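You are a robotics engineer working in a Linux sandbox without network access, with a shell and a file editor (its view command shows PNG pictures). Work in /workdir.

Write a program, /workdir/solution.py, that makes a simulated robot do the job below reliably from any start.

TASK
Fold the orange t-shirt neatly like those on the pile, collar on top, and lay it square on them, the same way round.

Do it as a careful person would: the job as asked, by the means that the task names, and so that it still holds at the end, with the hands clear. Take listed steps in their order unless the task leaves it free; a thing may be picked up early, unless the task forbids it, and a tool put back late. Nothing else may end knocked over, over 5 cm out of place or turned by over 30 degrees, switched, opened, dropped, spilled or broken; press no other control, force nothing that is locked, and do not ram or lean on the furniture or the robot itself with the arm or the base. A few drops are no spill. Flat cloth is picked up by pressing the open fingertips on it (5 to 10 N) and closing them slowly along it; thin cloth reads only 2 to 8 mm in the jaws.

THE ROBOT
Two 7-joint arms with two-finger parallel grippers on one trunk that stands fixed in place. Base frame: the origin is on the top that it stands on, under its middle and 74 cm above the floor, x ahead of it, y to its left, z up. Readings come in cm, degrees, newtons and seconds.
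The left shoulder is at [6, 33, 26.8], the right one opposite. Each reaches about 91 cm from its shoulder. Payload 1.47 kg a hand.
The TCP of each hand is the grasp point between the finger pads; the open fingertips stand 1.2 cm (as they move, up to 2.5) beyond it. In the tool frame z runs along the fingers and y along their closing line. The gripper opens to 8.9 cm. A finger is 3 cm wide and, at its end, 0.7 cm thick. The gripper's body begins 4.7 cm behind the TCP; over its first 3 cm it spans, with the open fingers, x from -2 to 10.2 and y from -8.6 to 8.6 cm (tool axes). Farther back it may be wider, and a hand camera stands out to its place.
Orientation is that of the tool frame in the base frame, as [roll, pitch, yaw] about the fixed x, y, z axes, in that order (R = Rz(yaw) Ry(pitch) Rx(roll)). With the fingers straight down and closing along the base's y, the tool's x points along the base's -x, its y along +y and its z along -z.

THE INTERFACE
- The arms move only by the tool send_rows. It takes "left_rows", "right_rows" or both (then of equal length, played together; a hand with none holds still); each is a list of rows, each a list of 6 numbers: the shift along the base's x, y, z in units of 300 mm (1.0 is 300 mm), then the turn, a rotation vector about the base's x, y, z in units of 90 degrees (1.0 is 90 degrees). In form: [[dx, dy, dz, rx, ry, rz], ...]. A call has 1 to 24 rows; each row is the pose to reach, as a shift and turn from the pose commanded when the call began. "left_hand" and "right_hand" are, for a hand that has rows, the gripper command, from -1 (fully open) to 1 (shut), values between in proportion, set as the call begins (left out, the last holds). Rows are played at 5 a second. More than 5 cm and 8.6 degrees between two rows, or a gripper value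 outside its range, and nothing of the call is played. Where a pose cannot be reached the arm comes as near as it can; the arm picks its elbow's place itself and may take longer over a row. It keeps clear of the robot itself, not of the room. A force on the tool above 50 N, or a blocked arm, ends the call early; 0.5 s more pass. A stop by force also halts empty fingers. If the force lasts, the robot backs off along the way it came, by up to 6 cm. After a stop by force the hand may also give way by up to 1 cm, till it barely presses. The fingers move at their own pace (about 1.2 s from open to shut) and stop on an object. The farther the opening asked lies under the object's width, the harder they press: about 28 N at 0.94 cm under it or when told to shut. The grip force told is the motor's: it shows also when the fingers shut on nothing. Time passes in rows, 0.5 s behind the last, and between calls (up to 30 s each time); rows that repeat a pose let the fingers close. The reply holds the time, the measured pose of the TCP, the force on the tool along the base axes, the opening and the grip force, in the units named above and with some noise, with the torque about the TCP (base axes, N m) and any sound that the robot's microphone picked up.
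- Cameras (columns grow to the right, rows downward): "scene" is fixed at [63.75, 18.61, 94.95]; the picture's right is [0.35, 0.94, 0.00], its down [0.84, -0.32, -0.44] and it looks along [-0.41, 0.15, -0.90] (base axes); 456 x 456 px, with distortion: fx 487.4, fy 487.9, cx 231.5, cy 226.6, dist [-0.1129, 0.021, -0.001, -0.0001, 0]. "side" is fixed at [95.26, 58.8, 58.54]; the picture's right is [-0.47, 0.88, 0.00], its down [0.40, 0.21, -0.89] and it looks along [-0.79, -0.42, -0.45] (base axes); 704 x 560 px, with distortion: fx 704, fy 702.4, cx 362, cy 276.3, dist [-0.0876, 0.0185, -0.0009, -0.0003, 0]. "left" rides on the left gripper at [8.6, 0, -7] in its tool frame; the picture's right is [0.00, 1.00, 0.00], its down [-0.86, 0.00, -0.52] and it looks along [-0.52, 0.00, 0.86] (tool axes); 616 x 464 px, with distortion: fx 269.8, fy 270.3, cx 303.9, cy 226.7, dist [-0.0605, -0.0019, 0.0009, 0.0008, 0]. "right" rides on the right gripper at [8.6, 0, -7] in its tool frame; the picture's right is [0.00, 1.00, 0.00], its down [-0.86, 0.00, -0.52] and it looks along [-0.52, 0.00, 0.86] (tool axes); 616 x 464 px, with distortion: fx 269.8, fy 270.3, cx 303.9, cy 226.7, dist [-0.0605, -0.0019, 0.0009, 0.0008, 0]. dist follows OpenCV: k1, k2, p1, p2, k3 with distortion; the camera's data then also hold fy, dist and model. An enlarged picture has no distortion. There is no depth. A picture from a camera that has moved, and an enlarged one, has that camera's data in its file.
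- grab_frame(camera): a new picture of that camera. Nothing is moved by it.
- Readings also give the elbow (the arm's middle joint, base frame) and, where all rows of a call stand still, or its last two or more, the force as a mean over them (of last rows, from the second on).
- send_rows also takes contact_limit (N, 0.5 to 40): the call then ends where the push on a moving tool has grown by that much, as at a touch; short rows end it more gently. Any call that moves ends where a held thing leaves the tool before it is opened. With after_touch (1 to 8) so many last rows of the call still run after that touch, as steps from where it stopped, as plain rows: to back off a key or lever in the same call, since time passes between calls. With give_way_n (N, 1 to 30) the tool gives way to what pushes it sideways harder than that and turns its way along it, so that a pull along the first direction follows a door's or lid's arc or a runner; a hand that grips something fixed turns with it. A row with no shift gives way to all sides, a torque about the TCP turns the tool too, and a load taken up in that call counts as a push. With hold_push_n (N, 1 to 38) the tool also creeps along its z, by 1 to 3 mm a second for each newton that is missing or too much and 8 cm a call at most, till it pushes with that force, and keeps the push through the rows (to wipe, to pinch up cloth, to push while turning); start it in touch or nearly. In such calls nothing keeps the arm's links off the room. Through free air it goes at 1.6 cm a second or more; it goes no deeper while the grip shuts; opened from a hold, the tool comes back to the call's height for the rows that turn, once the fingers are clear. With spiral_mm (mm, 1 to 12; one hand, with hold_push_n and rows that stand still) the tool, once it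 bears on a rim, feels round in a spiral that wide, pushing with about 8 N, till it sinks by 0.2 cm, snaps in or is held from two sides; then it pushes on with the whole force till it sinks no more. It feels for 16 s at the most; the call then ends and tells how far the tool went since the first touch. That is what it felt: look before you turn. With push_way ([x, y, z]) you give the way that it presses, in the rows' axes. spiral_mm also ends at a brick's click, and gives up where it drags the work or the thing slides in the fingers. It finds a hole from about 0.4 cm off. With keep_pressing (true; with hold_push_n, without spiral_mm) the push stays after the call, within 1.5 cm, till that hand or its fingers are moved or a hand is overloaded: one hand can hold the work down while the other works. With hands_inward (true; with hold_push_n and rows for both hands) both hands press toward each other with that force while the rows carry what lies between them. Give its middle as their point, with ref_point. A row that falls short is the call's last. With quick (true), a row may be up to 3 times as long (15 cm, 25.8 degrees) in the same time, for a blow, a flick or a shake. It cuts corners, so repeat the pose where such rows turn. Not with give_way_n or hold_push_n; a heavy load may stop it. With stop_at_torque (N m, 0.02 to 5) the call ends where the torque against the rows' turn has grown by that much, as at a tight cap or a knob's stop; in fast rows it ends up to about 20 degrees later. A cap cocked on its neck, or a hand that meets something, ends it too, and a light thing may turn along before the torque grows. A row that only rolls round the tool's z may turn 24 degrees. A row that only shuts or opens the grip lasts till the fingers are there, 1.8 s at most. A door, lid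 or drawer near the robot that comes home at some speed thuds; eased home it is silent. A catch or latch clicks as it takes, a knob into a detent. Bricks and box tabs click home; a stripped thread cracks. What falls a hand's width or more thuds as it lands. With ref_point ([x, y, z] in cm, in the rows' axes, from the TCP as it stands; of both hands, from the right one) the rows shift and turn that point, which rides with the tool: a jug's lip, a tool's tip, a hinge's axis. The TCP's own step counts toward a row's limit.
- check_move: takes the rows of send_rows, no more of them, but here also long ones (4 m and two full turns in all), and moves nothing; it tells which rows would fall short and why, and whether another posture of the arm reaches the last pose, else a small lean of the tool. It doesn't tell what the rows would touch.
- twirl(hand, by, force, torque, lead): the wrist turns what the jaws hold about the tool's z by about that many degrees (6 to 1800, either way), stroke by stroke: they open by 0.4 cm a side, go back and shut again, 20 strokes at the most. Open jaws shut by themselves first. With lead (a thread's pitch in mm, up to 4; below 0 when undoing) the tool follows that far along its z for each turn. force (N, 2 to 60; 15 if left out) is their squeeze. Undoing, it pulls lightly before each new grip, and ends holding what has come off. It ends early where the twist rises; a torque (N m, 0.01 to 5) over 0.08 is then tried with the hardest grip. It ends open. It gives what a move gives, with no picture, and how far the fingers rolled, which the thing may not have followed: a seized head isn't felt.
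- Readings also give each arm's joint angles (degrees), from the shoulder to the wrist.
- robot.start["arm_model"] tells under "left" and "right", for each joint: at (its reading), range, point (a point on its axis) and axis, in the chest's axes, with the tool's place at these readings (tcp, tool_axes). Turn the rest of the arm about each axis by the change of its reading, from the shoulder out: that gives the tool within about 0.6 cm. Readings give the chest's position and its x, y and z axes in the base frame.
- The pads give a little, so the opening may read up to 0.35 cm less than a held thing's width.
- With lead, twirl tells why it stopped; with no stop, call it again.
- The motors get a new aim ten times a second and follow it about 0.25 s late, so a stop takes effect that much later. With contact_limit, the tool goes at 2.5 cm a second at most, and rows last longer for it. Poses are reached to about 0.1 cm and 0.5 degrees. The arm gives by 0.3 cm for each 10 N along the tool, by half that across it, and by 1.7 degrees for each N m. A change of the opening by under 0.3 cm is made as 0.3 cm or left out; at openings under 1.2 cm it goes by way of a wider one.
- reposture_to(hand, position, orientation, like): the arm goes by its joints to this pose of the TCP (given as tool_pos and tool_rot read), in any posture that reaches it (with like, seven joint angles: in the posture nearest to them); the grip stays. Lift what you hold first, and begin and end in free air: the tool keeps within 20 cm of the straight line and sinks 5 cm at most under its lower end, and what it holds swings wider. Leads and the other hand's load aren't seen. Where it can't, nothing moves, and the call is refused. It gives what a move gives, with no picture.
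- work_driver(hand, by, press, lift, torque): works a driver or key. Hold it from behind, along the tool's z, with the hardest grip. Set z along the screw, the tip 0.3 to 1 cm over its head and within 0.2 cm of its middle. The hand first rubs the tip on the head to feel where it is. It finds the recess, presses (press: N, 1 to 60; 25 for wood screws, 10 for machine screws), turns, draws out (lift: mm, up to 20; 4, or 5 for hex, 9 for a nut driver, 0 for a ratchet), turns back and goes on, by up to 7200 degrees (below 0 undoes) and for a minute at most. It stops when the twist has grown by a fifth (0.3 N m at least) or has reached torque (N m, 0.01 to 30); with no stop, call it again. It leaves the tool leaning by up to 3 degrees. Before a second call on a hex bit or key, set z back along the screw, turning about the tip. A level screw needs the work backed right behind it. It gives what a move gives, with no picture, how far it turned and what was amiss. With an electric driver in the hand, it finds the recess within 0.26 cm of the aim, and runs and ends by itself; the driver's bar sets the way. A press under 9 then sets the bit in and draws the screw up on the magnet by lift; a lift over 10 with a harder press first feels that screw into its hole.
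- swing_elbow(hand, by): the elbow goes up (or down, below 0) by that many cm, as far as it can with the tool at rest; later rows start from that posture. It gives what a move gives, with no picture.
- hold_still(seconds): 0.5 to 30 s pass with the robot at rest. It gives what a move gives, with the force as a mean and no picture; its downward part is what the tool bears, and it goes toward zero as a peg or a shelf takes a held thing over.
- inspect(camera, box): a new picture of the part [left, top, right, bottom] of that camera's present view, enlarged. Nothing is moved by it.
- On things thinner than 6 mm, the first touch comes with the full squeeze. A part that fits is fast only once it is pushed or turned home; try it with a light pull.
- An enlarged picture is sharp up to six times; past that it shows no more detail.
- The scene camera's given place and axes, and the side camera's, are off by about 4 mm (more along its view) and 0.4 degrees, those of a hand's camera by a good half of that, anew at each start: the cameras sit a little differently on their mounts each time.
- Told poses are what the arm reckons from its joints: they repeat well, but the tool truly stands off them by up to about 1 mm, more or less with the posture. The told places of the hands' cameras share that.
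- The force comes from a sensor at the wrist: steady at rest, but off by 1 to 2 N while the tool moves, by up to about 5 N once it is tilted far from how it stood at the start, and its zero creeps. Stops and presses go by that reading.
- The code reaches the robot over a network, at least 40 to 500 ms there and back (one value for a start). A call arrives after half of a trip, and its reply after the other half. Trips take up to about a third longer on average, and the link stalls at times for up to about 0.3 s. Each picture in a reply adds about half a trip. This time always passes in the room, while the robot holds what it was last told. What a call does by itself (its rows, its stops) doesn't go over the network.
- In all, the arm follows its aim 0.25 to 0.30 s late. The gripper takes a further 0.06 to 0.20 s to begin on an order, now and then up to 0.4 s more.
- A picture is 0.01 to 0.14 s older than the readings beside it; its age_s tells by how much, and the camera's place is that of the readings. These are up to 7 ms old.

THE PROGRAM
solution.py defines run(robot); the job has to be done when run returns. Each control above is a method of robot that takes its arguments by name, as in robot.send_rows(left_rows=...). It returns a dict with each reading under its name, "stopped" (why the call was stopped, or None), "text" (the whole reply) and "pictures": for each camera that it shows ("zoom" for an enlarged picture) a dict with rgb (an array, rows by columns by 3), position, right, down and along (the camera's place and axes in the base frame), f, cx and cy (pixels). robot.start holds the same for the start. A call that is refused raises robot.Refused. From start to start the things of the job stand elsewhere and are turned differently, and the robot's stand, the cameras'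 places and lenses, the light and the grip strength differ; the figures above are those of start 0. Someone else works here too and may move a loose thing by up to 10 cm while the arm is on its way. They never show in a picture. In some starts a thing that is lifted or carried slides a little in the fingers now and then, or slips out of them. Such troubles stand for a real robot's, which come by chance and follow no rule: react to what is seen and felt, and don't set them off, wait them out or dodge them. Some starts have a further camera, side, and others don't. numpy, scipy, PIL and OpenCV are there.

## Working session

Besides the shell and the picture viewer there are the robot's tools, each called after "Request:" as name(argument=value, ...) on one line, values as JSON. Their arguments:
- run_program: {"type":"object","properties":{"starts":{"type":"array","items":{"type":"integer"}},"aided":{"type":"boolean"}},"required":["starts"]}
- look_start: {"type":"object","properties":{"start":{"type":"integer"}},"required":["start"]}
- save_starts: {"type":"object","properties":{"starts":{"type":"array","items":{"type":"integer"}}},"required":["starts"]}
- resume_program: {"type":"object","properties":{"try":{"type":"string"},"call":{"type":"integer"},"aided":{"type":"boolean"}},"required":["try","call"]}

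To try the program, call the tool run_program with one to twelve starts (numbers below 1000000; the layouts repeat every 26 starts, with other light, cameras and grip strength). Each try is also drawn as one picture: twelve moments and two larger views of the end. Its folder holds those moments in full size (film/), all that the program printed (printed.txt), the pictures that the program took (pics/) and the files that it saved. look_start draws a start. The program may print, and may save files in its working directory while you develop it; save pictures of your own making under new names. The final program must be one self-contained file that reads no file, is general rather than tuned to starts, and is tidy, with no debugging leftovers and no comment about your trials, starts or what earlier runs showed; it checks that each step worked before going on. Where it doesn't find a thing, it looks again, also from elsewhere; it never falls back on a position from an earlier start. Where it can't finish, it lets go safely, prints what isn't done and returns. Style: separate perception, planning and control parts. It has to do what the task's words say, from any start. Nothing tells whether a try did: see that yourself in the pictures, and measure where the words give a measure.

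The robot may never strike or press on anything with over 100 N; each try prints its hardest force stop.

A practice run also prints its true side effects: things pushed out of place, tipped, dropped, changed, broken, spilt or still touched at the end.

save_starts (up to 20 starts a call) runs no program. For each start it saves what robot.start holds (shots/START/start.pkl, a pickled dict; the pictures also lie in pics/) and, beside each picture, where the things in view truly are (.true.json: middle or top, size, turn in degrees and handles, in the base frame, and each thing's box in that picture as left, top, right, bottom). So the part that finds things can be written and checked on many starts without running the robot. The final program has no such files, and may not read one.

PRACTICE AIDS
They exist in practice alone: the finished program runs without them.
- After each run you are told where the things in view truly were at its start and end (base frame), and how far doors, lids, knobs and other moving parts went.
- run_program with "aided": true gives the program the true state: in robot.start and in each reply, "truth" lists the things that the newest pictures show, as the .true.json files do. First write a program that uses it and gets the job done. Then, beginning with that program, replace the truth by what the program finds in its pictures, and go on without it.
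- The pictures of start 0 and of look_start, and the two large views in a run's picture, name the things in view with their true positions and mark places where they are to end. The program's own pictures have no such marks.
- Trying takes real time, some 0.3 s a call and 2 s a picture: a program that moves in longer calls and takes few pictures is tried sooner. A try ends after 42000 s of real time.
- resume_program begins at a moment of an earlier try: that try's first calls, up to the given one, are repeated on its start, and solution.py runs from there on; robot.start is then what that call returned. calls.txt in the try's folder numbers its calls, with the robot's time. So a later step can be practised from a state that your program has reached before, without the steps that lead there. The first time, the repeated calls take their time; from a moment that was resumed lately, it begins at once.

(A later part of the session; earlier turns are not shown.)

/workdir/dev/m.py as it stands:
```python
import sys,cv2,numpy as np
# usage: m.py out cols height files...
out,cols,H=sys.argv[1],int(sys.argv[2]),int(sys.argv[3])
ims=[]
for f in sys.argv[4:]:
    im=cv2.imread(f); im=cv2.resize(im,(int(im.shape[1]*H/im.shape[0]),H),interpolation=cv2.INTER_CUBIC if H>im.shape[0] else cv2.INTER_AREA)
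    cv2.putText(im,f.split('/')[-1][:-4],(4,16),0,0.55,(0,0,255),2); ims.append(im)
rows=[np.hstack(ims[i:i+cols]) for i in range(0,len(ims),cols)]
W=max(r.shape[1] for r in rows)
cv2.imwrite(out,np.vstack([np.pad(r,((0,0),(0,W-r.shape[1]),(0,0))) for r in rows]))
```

```bash
cd /workdir && sed -i '/h.pinch_layers(poses, \[({k: shifted(p, z=15)/d; /h.move((h.raised(HANDS, 25), 10))/d' solution.py && tail -24 solution.py | head -8
```

```text
Hands._rows = _drows

def run(robot):
  try:
    j = Job(robot); h = j.hands; L, R = j.left, j.right
    j.go_high()
    poses = {"left": L.touching(vec(-28, 62), 0, 100, 8.9, 0), "right": R.touching(vec(26, 10), 0, 180, 8.9, 25)}
    for c, yaw, pre in (((1.8, 64.4), 14, 12), ((4.5, 61), 18, 25)):
```

Request:
run_program(starts=[9], aided=true)

```text
start 9: the program ran to its end; ended at 52 s after 24 calls; force stops 0; side effects: none; picture: runs/014_start9/film.png
truly, at the start (base frame, cm): orange t-shirt middle [33.9, 18.4, 2.8], its own corners (two of the hem, then the upper outer ends) [[43.8, 18.8, 0.1], [35.3, 26.8, 1.8], [48.7, 16.4, 0.1], [21.7, 8.8, 0.1]], the middle of its top edge [28.7, 33.6, 1.3], 18% lying open; folded t-shirt middle [64.9, 49.1, 2.9], turned 62.0 degrees; folded t-shirt middle [64.0, 50.4, 0.9], turned 59.0 degrees
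truly, at the end (base frame, cm): orange t-shirt middle [33.9, 18.4, 2.8], its own corners (two of the hem, then the upper outer ends) [[43.8, 18.8, 0.1], [35.3, 26.8, 1.8], [48.7, 16.4, 0.1], [21.7, 8.8, 0.1]], the middle of its top edge [28.7, 33.6, 1.3], 18% lying open
```

```bash
cd /workdir && cat runs/014_start9/log.txt | grep -v look | cut -c1-250;  python3 dev/m.py out/a.png 3 400 $(ls runs/014_start9/pics/*_s*.png | tail -6)
```

```text
t=2.1 go_high | l [1.5,60.5,42.3] L12 F[-0.4,-0.5,-0.3] w8.87 el-22 j7 8 | r [28.3,16.1,34.1] L0 F[0.6,0.1,0.1] w8.87 el26 j7 -51 
t=3.4 go_high | l [5.2,59.2,48.9] L17 F[-0.1,0.2,0.2] w8.87 el-22 j7 -49 | r [30.0,9.9,36.0] L0 F[0.1,0.1,0.0] w8.87 el23 j7 -21 
pile (1.8, 64.4)
t=4.9  | l [20.0,48.2,40.8] L17 F[-0.1,0.3,-0.6] w8.87 el-18 j7 63 | r [20.0,21.1,38.9] L17 F[0.2,-0.1,0.0] w8.87 el22 j7 2 
t=8.1  | l [10.8,41.4,14.0] L0 F[0.0,0.0,0.0] w8.87 el-19 j7 135 | r [28.1,41.6,14.1] L12 F[0.2,0.2,0.5] w8.87 el31 j7 -98 
t=10.8  | l [10.8,35.8,41.0] L0 F[-0.1,-0.1,0.0] w8.87 el-22 j7 142 | r [28.2,36.2,40.8] L12 F[0.1,0.0,0.5] w8.87 el31 j7 -93 
t=14.5  | l [-17.4,68.5,41.0] L0 F[-0.1,0.1,0.0] w8.87 el-20 j7 18 | r [-13.2,51.8,41.0] L50 F[-0.5,-0.4,0.6] w8.87 el16 j7 19 
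t=18.8  | l [15.1,76.7,12.0] L0 F[-0.1,-0.0,-0.3] w8.87 el-9 j7 51 | r [19.4,60.0,11.9] L24 F[0.2,-0.1,0.3] w8.87 el25 j7 -8 
t=23.1 release | l [3.4,58.3,41.1] L14 F[-0.1,0.1,-0.2] w4.48 el-23 j7 56 | r [30.0,10.0,36.0] L0 F[0.4,-0.1,0.1] w4.48 el28 j7 -12 
t=25.2  | l [-2.5,45.0,15.7] L16 F[-0.1,-0.1,-0.1] w4.48 el-32 j7 68 
t=27.8  | l [3.3,58.3,41.1] L14 F[-0.3,-0.0,-0.1] w0.0 el-22 j7 54 | r [30.1,10.1,36.0] L0 F[0.5,-0.1,0.1] w0.0 el28 j7 -12 
pile (4.5, 61)
t=29.7  | l [19.9,48.3,40.8] L17 F[0.0,-0.1,-0.1] w0.0 el-19 j7 66 | r [20.0,21.1,38.8] L17 F[0.2,-0.2,0.0] w0.0 el27 j7 9 
t=33.0  | l [10.9,41.4,14.1] L0 F[-0.1,-0.1,0.0] w0.0 el-21 j7 144 | r [28.1,41.6,14.1] L25 F[0.5,0.1,0.1] w0.0 el29 j7 -116 
t=35.6  | l [10.9,35.9,41.0] L0 F[0.1,-0.1,-0.3] w0.0 el-24 j7 149 | r [28.2,36.1,41.0] L25 F[0.0,0.0,0.1] w0.0 el30 j7 -102 
t=39.1  | l [-14.9,63.8,41.1] L0 F[-0.1,-0.1,0.1] w0.0 el-23 j7 31 | r [-9.6,47.3,41.0] L37 F[0.3,-0.3,0.2] w0.0 el15 j7 7 
t=43.3  | l [17.0,74.2,12.0] L0 F[0.2,-0.2,-0.4] w0.0 el-7 j7 54 | r [22.3,57.7,12.1] L25 F[0.5,-0.1,-0.2] w0.0 el23 j7 -32 
t=47.6 release | l [6.4,54.9,41.2] L14 F[-0.1,-0.0,-0.1] w4.52 el-24 j7 70 | r [29.9,10.0,36.0] L0 F[0.6,0.0,0.2] w4.48 el34 j7 -2 
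t=49.7  | l [1.5,41.3,15.6] L16 F[-0.1,-0.1,-0.3] w4.52 el-33 j7 90 
t=51.5  | l [6.5,54.9,41.2] L14 F[-0.2,-0.1,-0.3] w0.0 el-24 j7 70 | r [30.0,10.0,36.0] L0 F[0.8,0.1,0.2] w0.0 el34 j7 -3 
real 168
```

```bash
cd /workdir; ls; ls runs | tail -20; cat dev/variants.py; cat dev/build.py; wc -l src/*.py
```

```text
dev
out
pics
runs
shots
solution.py
src
src_r11
start0
007_start7
008_start0
009_start3
010_start0
010_start13
010_start17
010_start3
010_start5
010_start9
011_start0
011_start13
011_start16
011_start17
011_start3
011_start5
011_start7
011_start9
012_start3
013_start3
014_start9
{
 20:dict(prelean=25,inside=4.5),
 24:dict(prelean=25,inside=3.0),
 4:dict(prelean=12,inside=4.5,leans=(45,26)),
 1:dict(prelean=32,inside=3.5,leans=(53,37)),
 2:dict(prelean=15,inside=4.0),
}
import pickle,glob,sys,os
s=''.join(open(f).read() for f in sorted(glob.glob('/workdir/src/[a-y]_*.py')))
if sys.argv[1:]!=['final']:
    V=eval(open('/workdir/dev/variants.py').read())
    KE={k:list(pickle.load(open(f'/workdir/shots/{k}/start.pkl','rb'))['left_tool_pos']) for k in V}
    s+=open('/workdir/src/z_dev.py').read().replace('KEYS = {}',f'KEYS = {KE}').replace('VARIANTS = {}',f'VARIANTS = {V}')
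open('/workdir/solution.py','w').write(s); compile(s,'s','exec'); print(len(s.split('\n')),'lines')
   55 src/a_head.py
  298 src/b_perception.py
  120 src/c_planning.py
  143 src/d_control.py
  220 src/e_job.py
   72 src/z_dev.py
  908 total
```

```bash
cd /workdir; cat src/e_job.py
```

```text
# ------------------------------------------------------------------------------------------------- the job

K = dict(hem=9.9, shoulder=7.3, reversal=30.0, inside=3.5, fold=1.0, opening=8.9, newtons=7.0, prelean=25, leans=(50, 33), taut=0.4, over=0.0)
PARKED = vec(30, 10)


class Job:
    def __init__(self, robot):
        self.hands = Hands(robot)
        self.left, self.right = (self.hands.arms[hand] for hand in HANDS)
        self.pile = self.home = None

    def do(self):
        side = self.fetch_pile()
        sleeve_yaw = self.take_sleeves(side)
        hem_yaw = self.spread_hem(sleeve_yaw)
        self.spread_shoulder(hem_yaw, sleeve_yaw)
        self.tuck_sides()
        self.lay_on_pile(*self.take_strip())
        self.inspect()
        self.return_pile()

    # Looking and gripping

    def find(self, hand, finder, views):
        """Apply a finder to the hand's picture, looking again from the other views while it fails."""
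        for view in (*views, None):
            self.picture = self.hands.look(hand)
            try:
                return finder(self.picture)
            except Trouble:
                if view is None:
                    raise
            self.hands.move(({hand: view}, 10))

    def find_nearby(self, hand, finder):
        """The same, with other views a little beside and above the present one."""
        aim = self.hands.aim[hand]
        return self.find(hand, finder, [shifted(aim, 3, -3, 4), shifted(aim, 2, 3, -3)])

    def survey(self, finder, v):
        """Apply a finder to a view from high above the bench, then to views from farther along it."""
        views = [self.left.view(vec(u, v + offset), 55, 8) for u, offset in ((20, 0), (21, 8), (19, -5))]
        return self.find("left", finder, views)

    def go_high(self):
        self.hands.move(({"left": self.left.view(vec(11, 60), 58, 8), "right": self.right.pose(PARKED, 36, 100)}, 12))

    def grip(self, hand, grip, thickness=0.2, approach=(), opening=5.0):
        """Pinch the shirt; tells by how much the hand's yaw differs from the ridge's azimuth."""
        arm = self.hands.arms[hand]
        yaw = arm.grip_yaw(grip)
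        for width in (opening, opening + 1, opening + 2):
            pose = arm.touching(grip.point, self.pile.under_fingers(grip.point, yaw, width) + thickness, yaw, width)
            self.hands.pinch(hand, pose, width, approach)
            if self.hands.holds(hand):
                return wrap(yaw - grip.ridge)
            approach = ()
        raise Trouble("the cloth could not be pinched")

    # The pile

    def push_pile(self, distance, turn):
        """Push one of the pile's long sides with the left hand's open fingers."""
        side, pile = -np.sign(distance), self.pile
        along = float(np.clip(300 * np.radians(turn) / distance, -9.5, 9.5))

        def beside(moved, gap, z):
            point = moved.point(along, side * (moved.width / 2 + FINGER_WIDTH / 2 + gap))
            return {"left": self.left.touching(point, z, moved.yaw + 90, OPEN, 16 if side < 0 else 0)}

        arc = [pushed(pile, distance * share, turn * share) for share in (0, 0.25, 0.5, 0.75, 1)]
        self.hands.move((beside(pile, 2.5, 14), 12), (beside(pile, 2.5, 0.7), 6),
                        *[(beside(moved, 0, 0.7), 2.2) for moved in arc],
                        (beside(arc[-1], 2.5, 0.7), 3), (beside(arc[-1], 2.5, 14), 8), openings={"left": OPEN})
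        self.pile = arc[-1]

    def fetch_pile(self):
        """Slide the pile to where both hands reach it; tells the side on which the heap has a sleeve."""
        self.go_high()
        self.pile = self.home = self.survey(find_pile, 70)
        side = self.survey(find_sleeve_side, 30)
        for _ in range(3):
            if well_placed(self.pile, self.right, slack=1.7):
                return side
            self.push_pile(*plan_fetch(self.pile, self.right))
            self.go_high()
            self.pile = self.survey(lambda picture: track_pile(picture, self.pile), 62)
        raise Trouble("the pile could not be brought within reach")

    def return_pile(self):
        distance, turn = plan_return(self.pile, self.home)
        if abs(distance) > 1.5:
            self.push_pile(distance, turn)
            self.hands.move(({"left": self.over_pile()}, 12))
            self.inspect()

    def over_pile(self):
        return self.left.view(self.pile.centre, 50, self.pile.yaw + 90, 14)

    # Spreading and folding

    def take_sleeves(self, side):
        """Lift one sleeve with the left hand, then take the other, which trails, with the right."""
        hands = self.hands
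        middle, grip = self.survey(lambda picture: find_loose_sleeve(picture, side), 30)
        self.grip("left", grip, 0.45, [({"left": self.left.pose(grip.point, 25, grip.ridge)}, 12)], opening=6.0)
        aloft = vec(min(middle[0] + 15, 26), middle[1] + 23)
        hands.move(({"left": shifted(hands.aim["left"], z=17)}, 7), ({"left": self.left.pose(aloft, 52, 70)}, 7),
                   ({"right": self.right.view(middle + vec(2, -4), 42, 100)}, 12))
        return 90 + self.grip("right", self.find_nearby("right", find_trailing_sleeve))

    def spread_hem(self, sleeve_yaw):
        """Hang the shirt from its sleeves, lay it down hem first, and move the left hand to the hem."""
        hands = self.hands

        def both(back, z):
            near = vec(32, 21) - back * heading(15)
            return {"left": self.left.pose(near + 60 * heading(105), z, 105),
                    "right": self.right.pose(near, z, sleeve_yaw + 15, (min(0, 12 - back), 0))}

        hands.move((hands.raised(["right"], 20), 7), (both(0, 60), 7), 4, (both(4, 55), 4), (both(26, 36), 5),
                   (both(29, 14), 5))
        hands.release(["left"], ({"left": self.left.view(vec(24, 38), 40, 0)}, 12), opening=6.0)
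        return 90 + self.grip("left", self.find_nearby("left", lambda picture: find_hem(picture, K["hem"])))

    def spread_shoulder(self, hem_yaw, sleeve_yaw):
        """Hang the shirt from hem and sleeve, lay it down, and move the right hand to the shoulder."""
        hands, cuff = self.hands, vec(35, 15)

        def both(u, z):
            return {"left": self.left.pose(vec(u, cuff[1] + 53), z + 3, hem_yaw),
                    "right": self.right.pose(vec(u, cuff[1]), z, sleeve_yaw, (min(0, u - 18) * 1.3, 0))}

        clear = {"left": shifted(hands.aim["left"], -3, 6, 17), "right": self.right.pose(vec(8, 13), 30, sleeve_yaw)}
        hands.move((clear, 7), (both(12, 58), 7), 4, (both(5, 40), 6), (both(9, 27), 4.5), (both(cuff[0], 4), 4))
        hands.release(["right"], ({"right": self.right.view(vec(17, 22), 38, 100)}, 12))
        self.grip("right", self.find_nearby("right", lambda picture: find_shoulder(picture, K["shoulder"], cuff)))

    def tuck_sides(self):
        """Hang the shirt from one side fold; lower it backward, then forward, so that both sides lie under."""
        hands, top = self.hands, K["reversal"]
        rise = 0.7 * self.pile.surface(vec(15, 70))

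        def both(u, z, taper=0.0):
            lean = min(0, u - 26) * 1.3
            return {"left": self.left.pose(vec(u - taper, 70.5), z + rise, 90),
                    "right": self.right.pose(vec(u + lean / 60, 9.5), z, 90, (lean, 0))}

        hands.move((both(22, 22), 6), (both(26, top + 26.5), 7), 5, (both(24, top + 19.5), 4), (both(4.5, top), 4), 1,
                   (both(19.5, top - 15, 0.5), 4), (both(top + 2, 3.2, 1.0), 3.5))
        hands.release(HANDS, ({"left": self.left.view(vec(20, 54), 50, 90),
                               "right": self.right.view(vec(20, 27), 48, 90)}, 12), opening=4.5)

    def take_strip(self):
        """Pinch all layers of the strip at both ends of its cross fold; tells that fold's middle, the strip's yaw and the hanging length."""
        hands = self.hands
        self.peek("left")
        strip = self.find_nearby("right", find_strip)
        fold, yaw = self.pile.length + K["fold"], strip.yaw + 90
        back, front = strip.edges(fold)
        places = {"left": (back - K["inside"] * heading(yaw), 0),
                  "right": (front + (K["inside"] + K["prelean"] / 25) * heading(yaw), K["prelean"])}
        poses = {hand: hands.arms[hand].touching(point, self.pile.under_fingers(point, yaw, K["opening"]) + 0.45, yaw, K["opening"], lean)
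                 for hand, (point, lean) in places.items()}
        approach = [({"left": shifted(poses["left"], 0, 8, 22), "right": shifted(poses["right"], 0, -8, 22)}, 12)]
        for _ in range(3):
            hands.pinch_layers(poses, approach)
            poses, approach = {hand: pose for hand, pose in poses.items() if not hands.holds(hand)}, ()
            if not poses:
                return (back + front) / 2, strip.yaw, fold - K["opening"] / 2 + fingertip_reach(0)
        raise Trouble("the strip could not be pinched")

    def lay_on_pile(self, centre, yaw, drop):
        """Lift the strip till it hangs double, and lower it onto the pile collar first."""
        hands = self.hands
        left, right = hands.aim["left"], hands.aim["right"]
        middle, span = (left[:2] + right[:2]) / 2, np.linalg.norm(left[:2] - right[:2]) + K["taut"]
        shift = (middle - centre) @ heading(yaw + 90)

        def both(point, z, yaw):
            across = heading(yaw + 90)
            return {"left": self.left.pose(point + across * span / 2, z, yaw + 90),
                    "right": self.right.pose(point - across * span / 2, z, yaw + 90, K["prelean"] * across)}

        def over(along, height, across=0.0):
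            return both(self.pile.point(along, across + shift), PILE_HEIGHT + height, self.pile.yaw)

        start, high, turn = -self.pile.length / 2, drop + 2.5, self.pile.yaw - yaw
        hands.move((both(middle - 4 * heading(yaw), 15, yaw), 4), (both(middle - 6 * heading(yaw), 30, yaw), 4),
                   (both(middle - 5 * heading(yaw), PILE_HEIGHT + high, yaw), 4), 2)
        self.peek("side")
        hands.move((both(vec(17, 47), PILE_HEIGHT + high, yaw + 0.25 * turn), 4),
                   (both(self.pile.point(start + 11, -4), PILE_HEIGHT + high, yaw + 0.75 * turn), 5),
                   (over(start, high), 3.5), 3)
        self.peek("side")
        with suppress(Trouble):
            self.pile = track_pile(hands.look("left"), self.pile)
        end = self.pile.length / 2 - 1.5 + K["over"]
        hands.move((over(start, high), 3), (over(start + 1, drop - 1), 2.5), (over(start + drop - 19.5, 19), 3.5),
                   (over(end - 5, 7.5), 3.5), (over(end, 4), 2.5))
        hands.release(HANDS, ({"right": shifted(hands.aim["right"], 0, -25, 22)}, 12),
                      ({"left": self.over_pile(), "right": self.right.pose(PARKED, 36, 100)}, 12), opening=4.5)

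    def inspect(self):
        try:
            print("overhangs", overhangs(self.hands.look("left"), self.pile).round(1))
        except Trouble as trouble:
            print(trouble)

    def peek(self, camera):
        pass


def run(robot):
    job = Job(robot)
    try:
        job.do()
    except Trouble as trouble:
        print("Not done:", trouble)
```

```bash
cd /workdir; cat src/a_head.py src/c_planning.py src/d_control.py src/z_dev.py
```

```text
"""Fold the crumpled t-shirt and lay it square on the pile.

The shirt is spread by its two sleeve tips, hung from one of its side fold lines and laid down with a
reversal, which tucks both sides under. The strip is then lifted at its cross fold and laid on the pile.

All places are in bench axes, in cm: u toward the bench's front edge, v along the bench, z up.
Azimuths are in degrees from u toward v.
"""
from contextlib import suppress
from dataclasses import dataclass, replace

import cv2
import numpy as np
from scipy.spatial.transform import Rotation

BENCH_AXES = Rotation.from_euler("z", -45, degrees=True).as_matrix()
HANDS = ("left", "right")


class Trouble(Exception):
    """A step did not work."""


class Slip(Trouble):
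    """A hand lost the cloth."""


def vec(*values):
    return np.array(values, float)


def unit(vector):
    return np.asarray(vector, float) / (np.linalg.norm(vector) + 1e-9)


def heading(degrees):
    return vec(np.cos(np.radians(degrees)), np.sin(np.radians(degrees)))


def azimuth(vector):
    return float(np.degrees(np.arctan2(vector[1], vector[0])))


def left_of(direction):
    return vec(-direction[1], direction[0])


def wrap(degrees):
    return (degrees + 180) % 360 - 180


def at(point, z):
    return vec(point[0], point[1], z)


# ------------------------------------------------------------------------------------------------ planning
#
# A hand's pose is [u, v, z, yaw, lean toward u, lean toward v]. The place is that of the TCP and the yaw the
# azimuth of the tool's x, both with the fingers down. The lean then tips the fingers that way by so many degrees,
# about the pinched cloth.

DOWN = vec(0, 0, -1)
CAMERA_OFFSET = vec(8.6, 0, -7)
HAND_LENGTH, WRIST_OFFSET, WRIST_REACH = 24.7, 7.6, 62.0
FINGER_WIDTH, PINCH_DEPTH = 3.0, 1.0
TIGHTEST_ARC = 25.0
CROSS_FOLD_ZONE = vec(9, 47.0)


def fingertip_reach(opening):
    """How far the fingertips stand beyond the TCP."""
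    return 2.54 - 5.5 * (1 - np.sqrt(1 - ((opening - 1.7) / 11) ** 2))


def orientation(yaw, lean):
    x = at(heading(yaw), 0)
    tilt = Rotation.from_rotvec([lean[1], -lean[0], 0], degrees=True).as_matrix()
    return tilt @ np.stack([x, np.cross(DOWN, x), DOWN], 1)


@dataclass(frozen=True)
class Arm:
    """What one arm can reach, and the poses that suit it."""
    shoulder: np.ndarray

    def bearing(self, point):
        return azimuth(point[:2] - self.shoulder[:2])

    def pose(self, point, z, yaw, lean=(0, 0)):
        """A pose whose yaw is counted within half a turn of the arm's bearing, as its last joint needs."""
        bearing = self.bearing(point)
        return np.r_[point[:2], z, bearing + wrap(yaw - bearing), lean]

    def pose_of(self, position, axes):
        """The pose that gives the tool this position and these axes."""
        lean = unit(axes[:2, 2]) * np.degrees(np.arccos(np.clip(-axes[2, 2], -1, 1)))
        upright = Rotation.from_rotvec([-lean[1], lean[0], 0], degrees=True).apply(axes[:, 0])
        place = position + PINCH_DEPTH * (axes[:, 2] - DOWN)
        return self.pose(place, place[2], azimuth(upright), lean)

    def grip_yaw(self, grip):
        """Of the two yaws that raise this ridge, the one with the camera away from the arm."""
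        bearing = self.bearing(grip.point)
        return bearing + (grip.ridge - bearing + 90) % 180 - 90

    def view(self, point, z, yaw, lean=17):
        """The pose that holds the camera at height z over the point, looking nearly straight down."""
        axes = orientation(yaw, lean * heading(yaw))
        return self.pose_of(at(point, z) - axes @ CAMERA_OFFSET, axes)

    def touching(self, point, z, yaw, opening, lean=0):
        """The pose in which the open fingertips, leaning toward the camera's side, stand at height z."""
        axes = orientation(yaw, lean * heading(yaw))
        tips = at(point, z + FINGER_WIDTH / 2 * abs(axes[2, 0]))
        return self.pose_of(tips - fingertip_reach(opening) * axes[:, 2], axes)

    def needed_lean(self, pose):
        """The least further lean away from the shoulder that brings the pose within reach."""
        outward = heading(self.bearing(pose))

        def reaches(degrees):
            fingers = orientation(pose[3], pose[4:] + degrees * outward)[:, 2]
            flange = pose[:3] + PINCH_DEPTH * DOWN - (HAND_LENGTH + PINCH_DEPTH) * fingers - self.shoulder
            axial = flange @ fingers
            return np.hypot(axial, np.linalg.norm(flange - axial * fingers) - WRIST_OFFSET) <= WRIST_REACH

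        low, high = 0.0, 0.0 if reaches(0) else 75.0
        while high - low > 0.3:
            middle = (low + high) / 2
            low, high = (low, middle) if reaches(middle) else (middle, high)
        return high * outward

    def frame(self, pose):
        """The tool's position and axes for a pose."""
        axes = orientation(pose[3], pose[4:] + self.needed_lean(pose))
        return pose[:3] - PINCH_DEPTH * (axes[:, 2] - DOWN), axes


def shifted(pose, u=0.0, v=0.0, z=0.0):
    return pose + vec(u, v, z, 0, 0, 0)


def pushed(pile, distance, turn):
    """The pile after a push of that distance across it, along an arc that turns it by `turn`."""
    chord = distance * np.sinc(turn / 360) * heading(pile.yaw + 90 + turn / 2)
    return replace(pile, centre=pile.centre + chord, yaw=pile.yaw + turn)


def well_placed(pile, right_arm, slack=0.0):
    """Whether the pile is clear of the cross fold, yet the right hand gets along it without leaning far."""
    side = K["inside"] - pile.width / 2
    ends = zip((-pile.length / 2, pile.length / 2 - 1), (pile.length + PILE_HEIGHT + 2, PILE_HEIGHT + 4), K["leans"])
    reached = all(np.linalg.norm(right_arm.needed_lean(right_arm.pose(pile.point(along, side), z, 90)))
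                  <= limit + 3 * slack for along, z, limit in ends)
    return reached and pile.local(CROSS_FOLD_ZONE)[1] < slack - pile.width / 2


def plan_fetch(pile, right_arm):
    """The smallest push, as distance and turn, after which the pile is well placed."""
    pushes = [(distance, turn) for distance in range(-25, 17) for turn in range(-15, 31, 3)
              if abs(np.radians(turn)) * TIGHTEST_ARC <= abs(distance)]
    for distance, turn in sorted(pushes, key=lambda push: abs(push[0]) + 0.08 * abs(push[1])):
        if well_placed(pushed(pile, distance, turn), right_arm):
            return distance, turn
    raise Trouble("the pile lies out of reach")


def plan_return(pile, home):
    """The push that takes the pile back toward where it was."""
    turn = wrap(home.yaw - pile.yaw)
    distance = (home.centre - pile.centre) @ heading(pile.yaw + 90 + turn / 2)
    limit = np.degrees(abs(distance) / TIGHTEST_ARC)
    return distance, float(np.clip(turn, -limit, limit))


# ------------------------------------------------------------------------------------------------- control

OPEN = 8.9
GIVE = 0.03
MOST_ROWS, ROW_TURN = 24, 22.0


class Hands:
    """Moves both hands through poses in bench axes and keeps the newest readings."""

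    def __init__(self, robot):
        self.robot = robot
        self.readings = dict(robot.start)
        chest = np.asarray(robot.start["chest position"])
        self.arms = {hand: Arm(BENCH_AXES.T @ (chest + robot.start["arm_model"][hand]["point"][1])) for hand in HANDS}
        self.aim = {hand: self.measured(hand) for hand in HANDS}

    def measured(self, hand):
        axes = Rotation.from_euler("xyz", self.readings[hand + "_tool_rot"], degrees=True).as_matrix()
        return self.arms[hand].pose_of(BENCH_AXES.T @ self.readings[hand + "_tool_pos"], BENCH_AXES.T @ axes)

    def force(self, hand):
        return BENCH_AXES.T @ self.readings[hand + "_contact_force"]

    def opening(self, hand):
        return self.readings[hand + "_grip_width"]

    def look(self, camera):
        reply = self.robot.grab_frame(camera=camera)
        self.readings.update(reply)
        return reply["pictures"][camera]

    def move(self, *legs, openings=None, **options):
        """Play legs in turn. A leg is (poses by hand, cm a row), or a number of rows at rest."""
        openings = openings or {}
        hands = [hand for hand in HANDS
                 if hand in openings or any(hand in leg[0] for leg in legs if not isinstance(leg, int))]
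        holding = [hand for hand in HANDS if self.holds(hand) and hand not in openings]
        grips = {hand + "_hand": float(1 - 2 * width / OPEN) for hand, width in openings.items()}
        rows = self._rows(hands, legs)
        while rows:
            steps = self._steps(hands, rows)
            count = len(steps[hands[0] + "_rows"])
            stop = self._send(hands, **steps, **grips, **(options or {"quick": True}))
            misses = [max(np.linalg.norm((self.measured(hand) - row[hand])[:3]) for hand in hands) for row in rows[:count]]
            if stop or misses[-1] > 2.5:
                self.aim.update({hand: self.measured(hand) for hand in hands})
                if "left the tool" not in stop:
                    raise Trouble(f"a move ended early ({stop or 'out of reach'})")
                count = int(np.argmin(misses)) + 1
            else:
                self.aim.update(rows[count - 1])
            if not all(map(self.holds, holding)):
                raise Slip("the shirt slipped from the fingers")
            rows = rows[count:]

    def _steps(self, hands, rows):
        """As many of the rows as one call takes, in that call's terms."""
        starts = {hand: self.arms[hand].frame(self.aim[hand]) for hand in hands}
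        steps = {hand: [self._step(starts[hand], self.arms[hand].frame(row[hand])) for row in rows[:MOST_ROWS]]
                 for hand in hands}
        turns = np.max([np.linalg.norm(np.array(steps[hand])[:, 3:], axis=1) for hand in hands], 0)
        count = int(np.argmax(np.r_[turns, 2] > 1.7))
        return {hand + "_rows": [step.tolist() for step in steps[hand][:count]] for hand in hands}

    def _rows(self, hands, legs):
        rows = [{hand: self.aim[hand] for hand in hands}]
        for leg in legs:
            last = rows[-1]
            if isinstance(leg, int):
                rows += [last] * leg
                continue
            change = {hand: leg[0].get(hand, last[hand]) - last[hand] for hand in hands}
            count = max(max(np.linalg.norm(d[:3]) / leg[1], np.linalg.norm(d[3:]) / ROW_TURN) for d in change.values())
            count = max(1, int(np.ceil(count - 0.05)))
            for k in range(1, count + 1):
                rows += self._halved(rows[-1], {hand: last[hand] + change[hand] * k / count for hand in hands})
        return rows[1:]

    def _halved(self, before, after):
        """The row `after`, preceded by more where leaning for reach would turn a hand too fast."""
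        turns = [self._step(self.arms[hand].frame(before[hand]), self.arms[hand].frame(after[hand]))[3:]
                 for hand in after]
        apart = max(np.linalg.norm(after[hand] - before[hand]) for hand in after)
        if max(map(np.linalg.norm, turns)) * 90 < 25 or apart < 0.1:
            return [after]
        middle = {hand: (before[hand] + after[hand]) / 2 for hand in after}
        return self._halved(before, middle) + self._halved(middle, after)

    @staticmethod
    def _step(start, end):
        turn = Rotation.from_matrix(end[1] @ start[1].T).as_rotvec(degrees=True)
        return np.r_[BENCH_AXES @ (end[0] - start[0]) / 30, BENCH_AXES @ turn / 90]

    def _send(self, hands, **arguments):
        """One call; tells why it stopped, if it did."""
        try:
            reply = self.robot.send_rows(**arguments)
        except self.robot.Refused as refusal:
            return f"refused: {refusal}"
        self.readings.update(reply)
        return reply["stopped"] or ""

    def raised(self, hands, by):
        return {hand: shifted(self.aim[hand], z=by) for hand in hands}

    def press(self, poses, opening, newtons, approach=()):
        """Set the open fingertips down on cloth; in these poses they just touch it."""
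        def above(gap):
            return {hand: shifted(pose, z=gap) for hand, pose in poses.items()}

        unloaded = {hand: self.force(hand)[2] for hand in poses}
        self.move(*approach, (above(7), 12), (above(1.5), 6), (above(-GIVE * newtons), 2),
                  openings=dict.fromkeys(poses, opening))
        for _ in range(8):
            pushes = {hand: self.force(hand)[2] - unloaded[hand] for hand in poses}
            if all(newtons - 2.5 < push < newtons + 4 for push in pushes.values()):
                return
            self.move(({hand: shifted(self.aim[hand], z=-0.5 if push < 1 else (push - newtons) / 28)
                        for hand, push in pushes.items()}, 2))
        raise Trouble("the fingertips found nothing firm to press on")

    def pinch(self, hand, pose, opening, approach=()):
        """Raise a ridge of single cloth, easing upward as the closing fingers grow longer."""
        self.press({hand: pose}, opening, 6.5, approach)
        rises = [0.3 * (fingertip_reach(max(1.7, opening - 1.5 * k)) - fingertip_reach(opening))
                 for k in range(1, int(opening / 1.5) + 3)]
        self.move(*[(self.raised([hand], rise), 2) for rise in rises], (self.raised([hand], 3), 3), openings={hand: 0})

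    def pinch_layers(self, poses, approach=()):
        """Raise a tall ridge of all the layers, under a steady push."""
        self.press(poses, K["opening"], K["newtons"], approach)
        self.move(3, openings=dict.fromkeys(poses, 0), hold_push_n=K["newtons"], push_way=DOWN.tolist())
        self.aim.update({hand: shifted(self.measured(hand), z=-GIVE * K["newtons"]) for hand in poses})
        self.move((self.raised(poses, 3), 3), openings=dict.fromkeys(poses, 0))

    def holds(self, hand):
        return 0.15 < self.opening(hand) < 1.5

    def release(self, hands, *then, opening=5.0):
        self.move(3, (self.raised(hands, 8), 8), *then, openings=dict.fromkeys(hands, opening))




# ======== development harness
import time, traceback, sys
KEYS = {}
VARIANTS = {}
_t0 = time.time(); _T = {}
def log(*a):
    with open('log.txt', 'a') as f: print(*a, file=f)
def _r(x): return np.round(np.asarray(x, float), 1).tolist()
def _truth(rep):
    for t in rep.get('truth', []) or []:
        _T['shirt' if 'orange' in t['name'] else 'top' if t['centre'][2] > 2 else 'low'] = t
def _who():
    f = sys._getframe(); n = []
    while f:
        if isinstance(f.f_locals.get('self'), (Job, Hands)) and f.f_code.co_name[0] != '_' and f.f_code.co_name not in ('do', 'move'): n.append(f.f_code.co_name)
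        f = f.f_back
    return '/'.join(n[::-1])
def take(s, what): pass
_send, _look = Hands._send, Hands.look
def _dsend(s, hands, **a):
    stop = _send(s, hands, **a)
    if 1:
        L = s.readings; what = _who(); take(s, what)
        f = lambda h: f"{h[0]} {_r(s.measured(h)[:3])} L{np.linalg.norm(s.measured(h)[4:]):.0f} F{_r(s.force(h))} w{s.opening(h)} el{(BENCH_AXES.T@L[h+'_elbow'])[0]:.0f} j7 {L[h+'_joint angles'][6]:.0f}".replace(', ', ',')
        log(f"t={L['time_s']} {what} | " + ' | '.join(f(h) for h in hands), stop[:150])
    return stop
def _dlook(s, camera):
    p = _look(s, camera); _truth(s.readings); take(s, p); t = _T.get('shirt'); o = ''
    if t: o += f" own {_r(np.array(t['own_corners'])@BENCH_AXES)} neck {_r(np.array(t['neck'])@BENCH_AXES)} top {t['top_z']} size {t.get('size')}"
    for n in ('top', 'low'):
        if n in _T: o += f" {n} {_r((np.array(_T[n]['centre'])@BENCH_AXES)[:2])} {_T[n]['yaw']-45:.0f}"
    if camera in HANDS: log('   look', camera, o.replace(', ', ','))
    return p
Hands._send, Hands.look = _dsend, _dlook
def _peek(s, c):
    if c in HANDS or c in _cams: s.hands.look(c)
_cams = []
Job.peek = _peek
def _show(x):
    if isinstance(x, Strip): return f"Strip yaw {x.yaw:.1f} collar {x.collar:.1f} len {x.length:.1f} " + str([_r(x.edges(y)) for y in (8, 20, 36)]) + str([_r(x.width(y)) for y in (8, 20, 36)])
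    if isinstance(x, Pile): return f"Pile {_r(x.centre)} {x.yaw:.1f} {x.width:.1f}x{x.length:.1f}"
    if isinstance(x, Grip): return f"Grip {_r(x.point)} {x.ridge:.0f}"
    if isinstance(x, tuple): return ' '.join(map(_show, x))
    return str(_r(x)) if isinstance(x, (np.ndarray, float)) else str(x)
def _wrapf(n, f):
    def g(*a, **k):
        try: x = f(*a, **k)
        except Trouble as e: log('   >', n, 'FAILED', e); raise
        try: log('   >', n, _show(x))
        except Exception: log('   >', n, '?')
        return x
    return g
for _n in list(globals()):
    if _n.startswith(('find_', 'track_', 'plan_', 'overhangs')): globals()[_n] = _wrapf(_n, globals()[_n])
_run = run
def run(robot):
    _cams.extend(robot.start['pictures'])
    if KEYS:
        k = min(KEYS, key=lambda s: np.linalg.norm(np.array(KEYS[s]) - robot.start['left_tool_pos'])); K.update(VARIANTS.get(k, {})); log('variant', k, K)
    try: _run(robot)
    except Exception: log(traceback.format_exc()); traceback.print_exc()
    log('real', round(time.time() - _t0))
_rows0 = Hands._rows
def _drows(s, hands, legs):
    rows = _rows0(s, hands, legs)
    for h in hands:
        y = [s.aim[h][3]] + [r[h][3] for r in rows]
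        if np.ptp(y) > 150 and s.opening(h) < 1: log('   !! big turn', h, _r(y))
    return rows
Hands._rows = _drows
```

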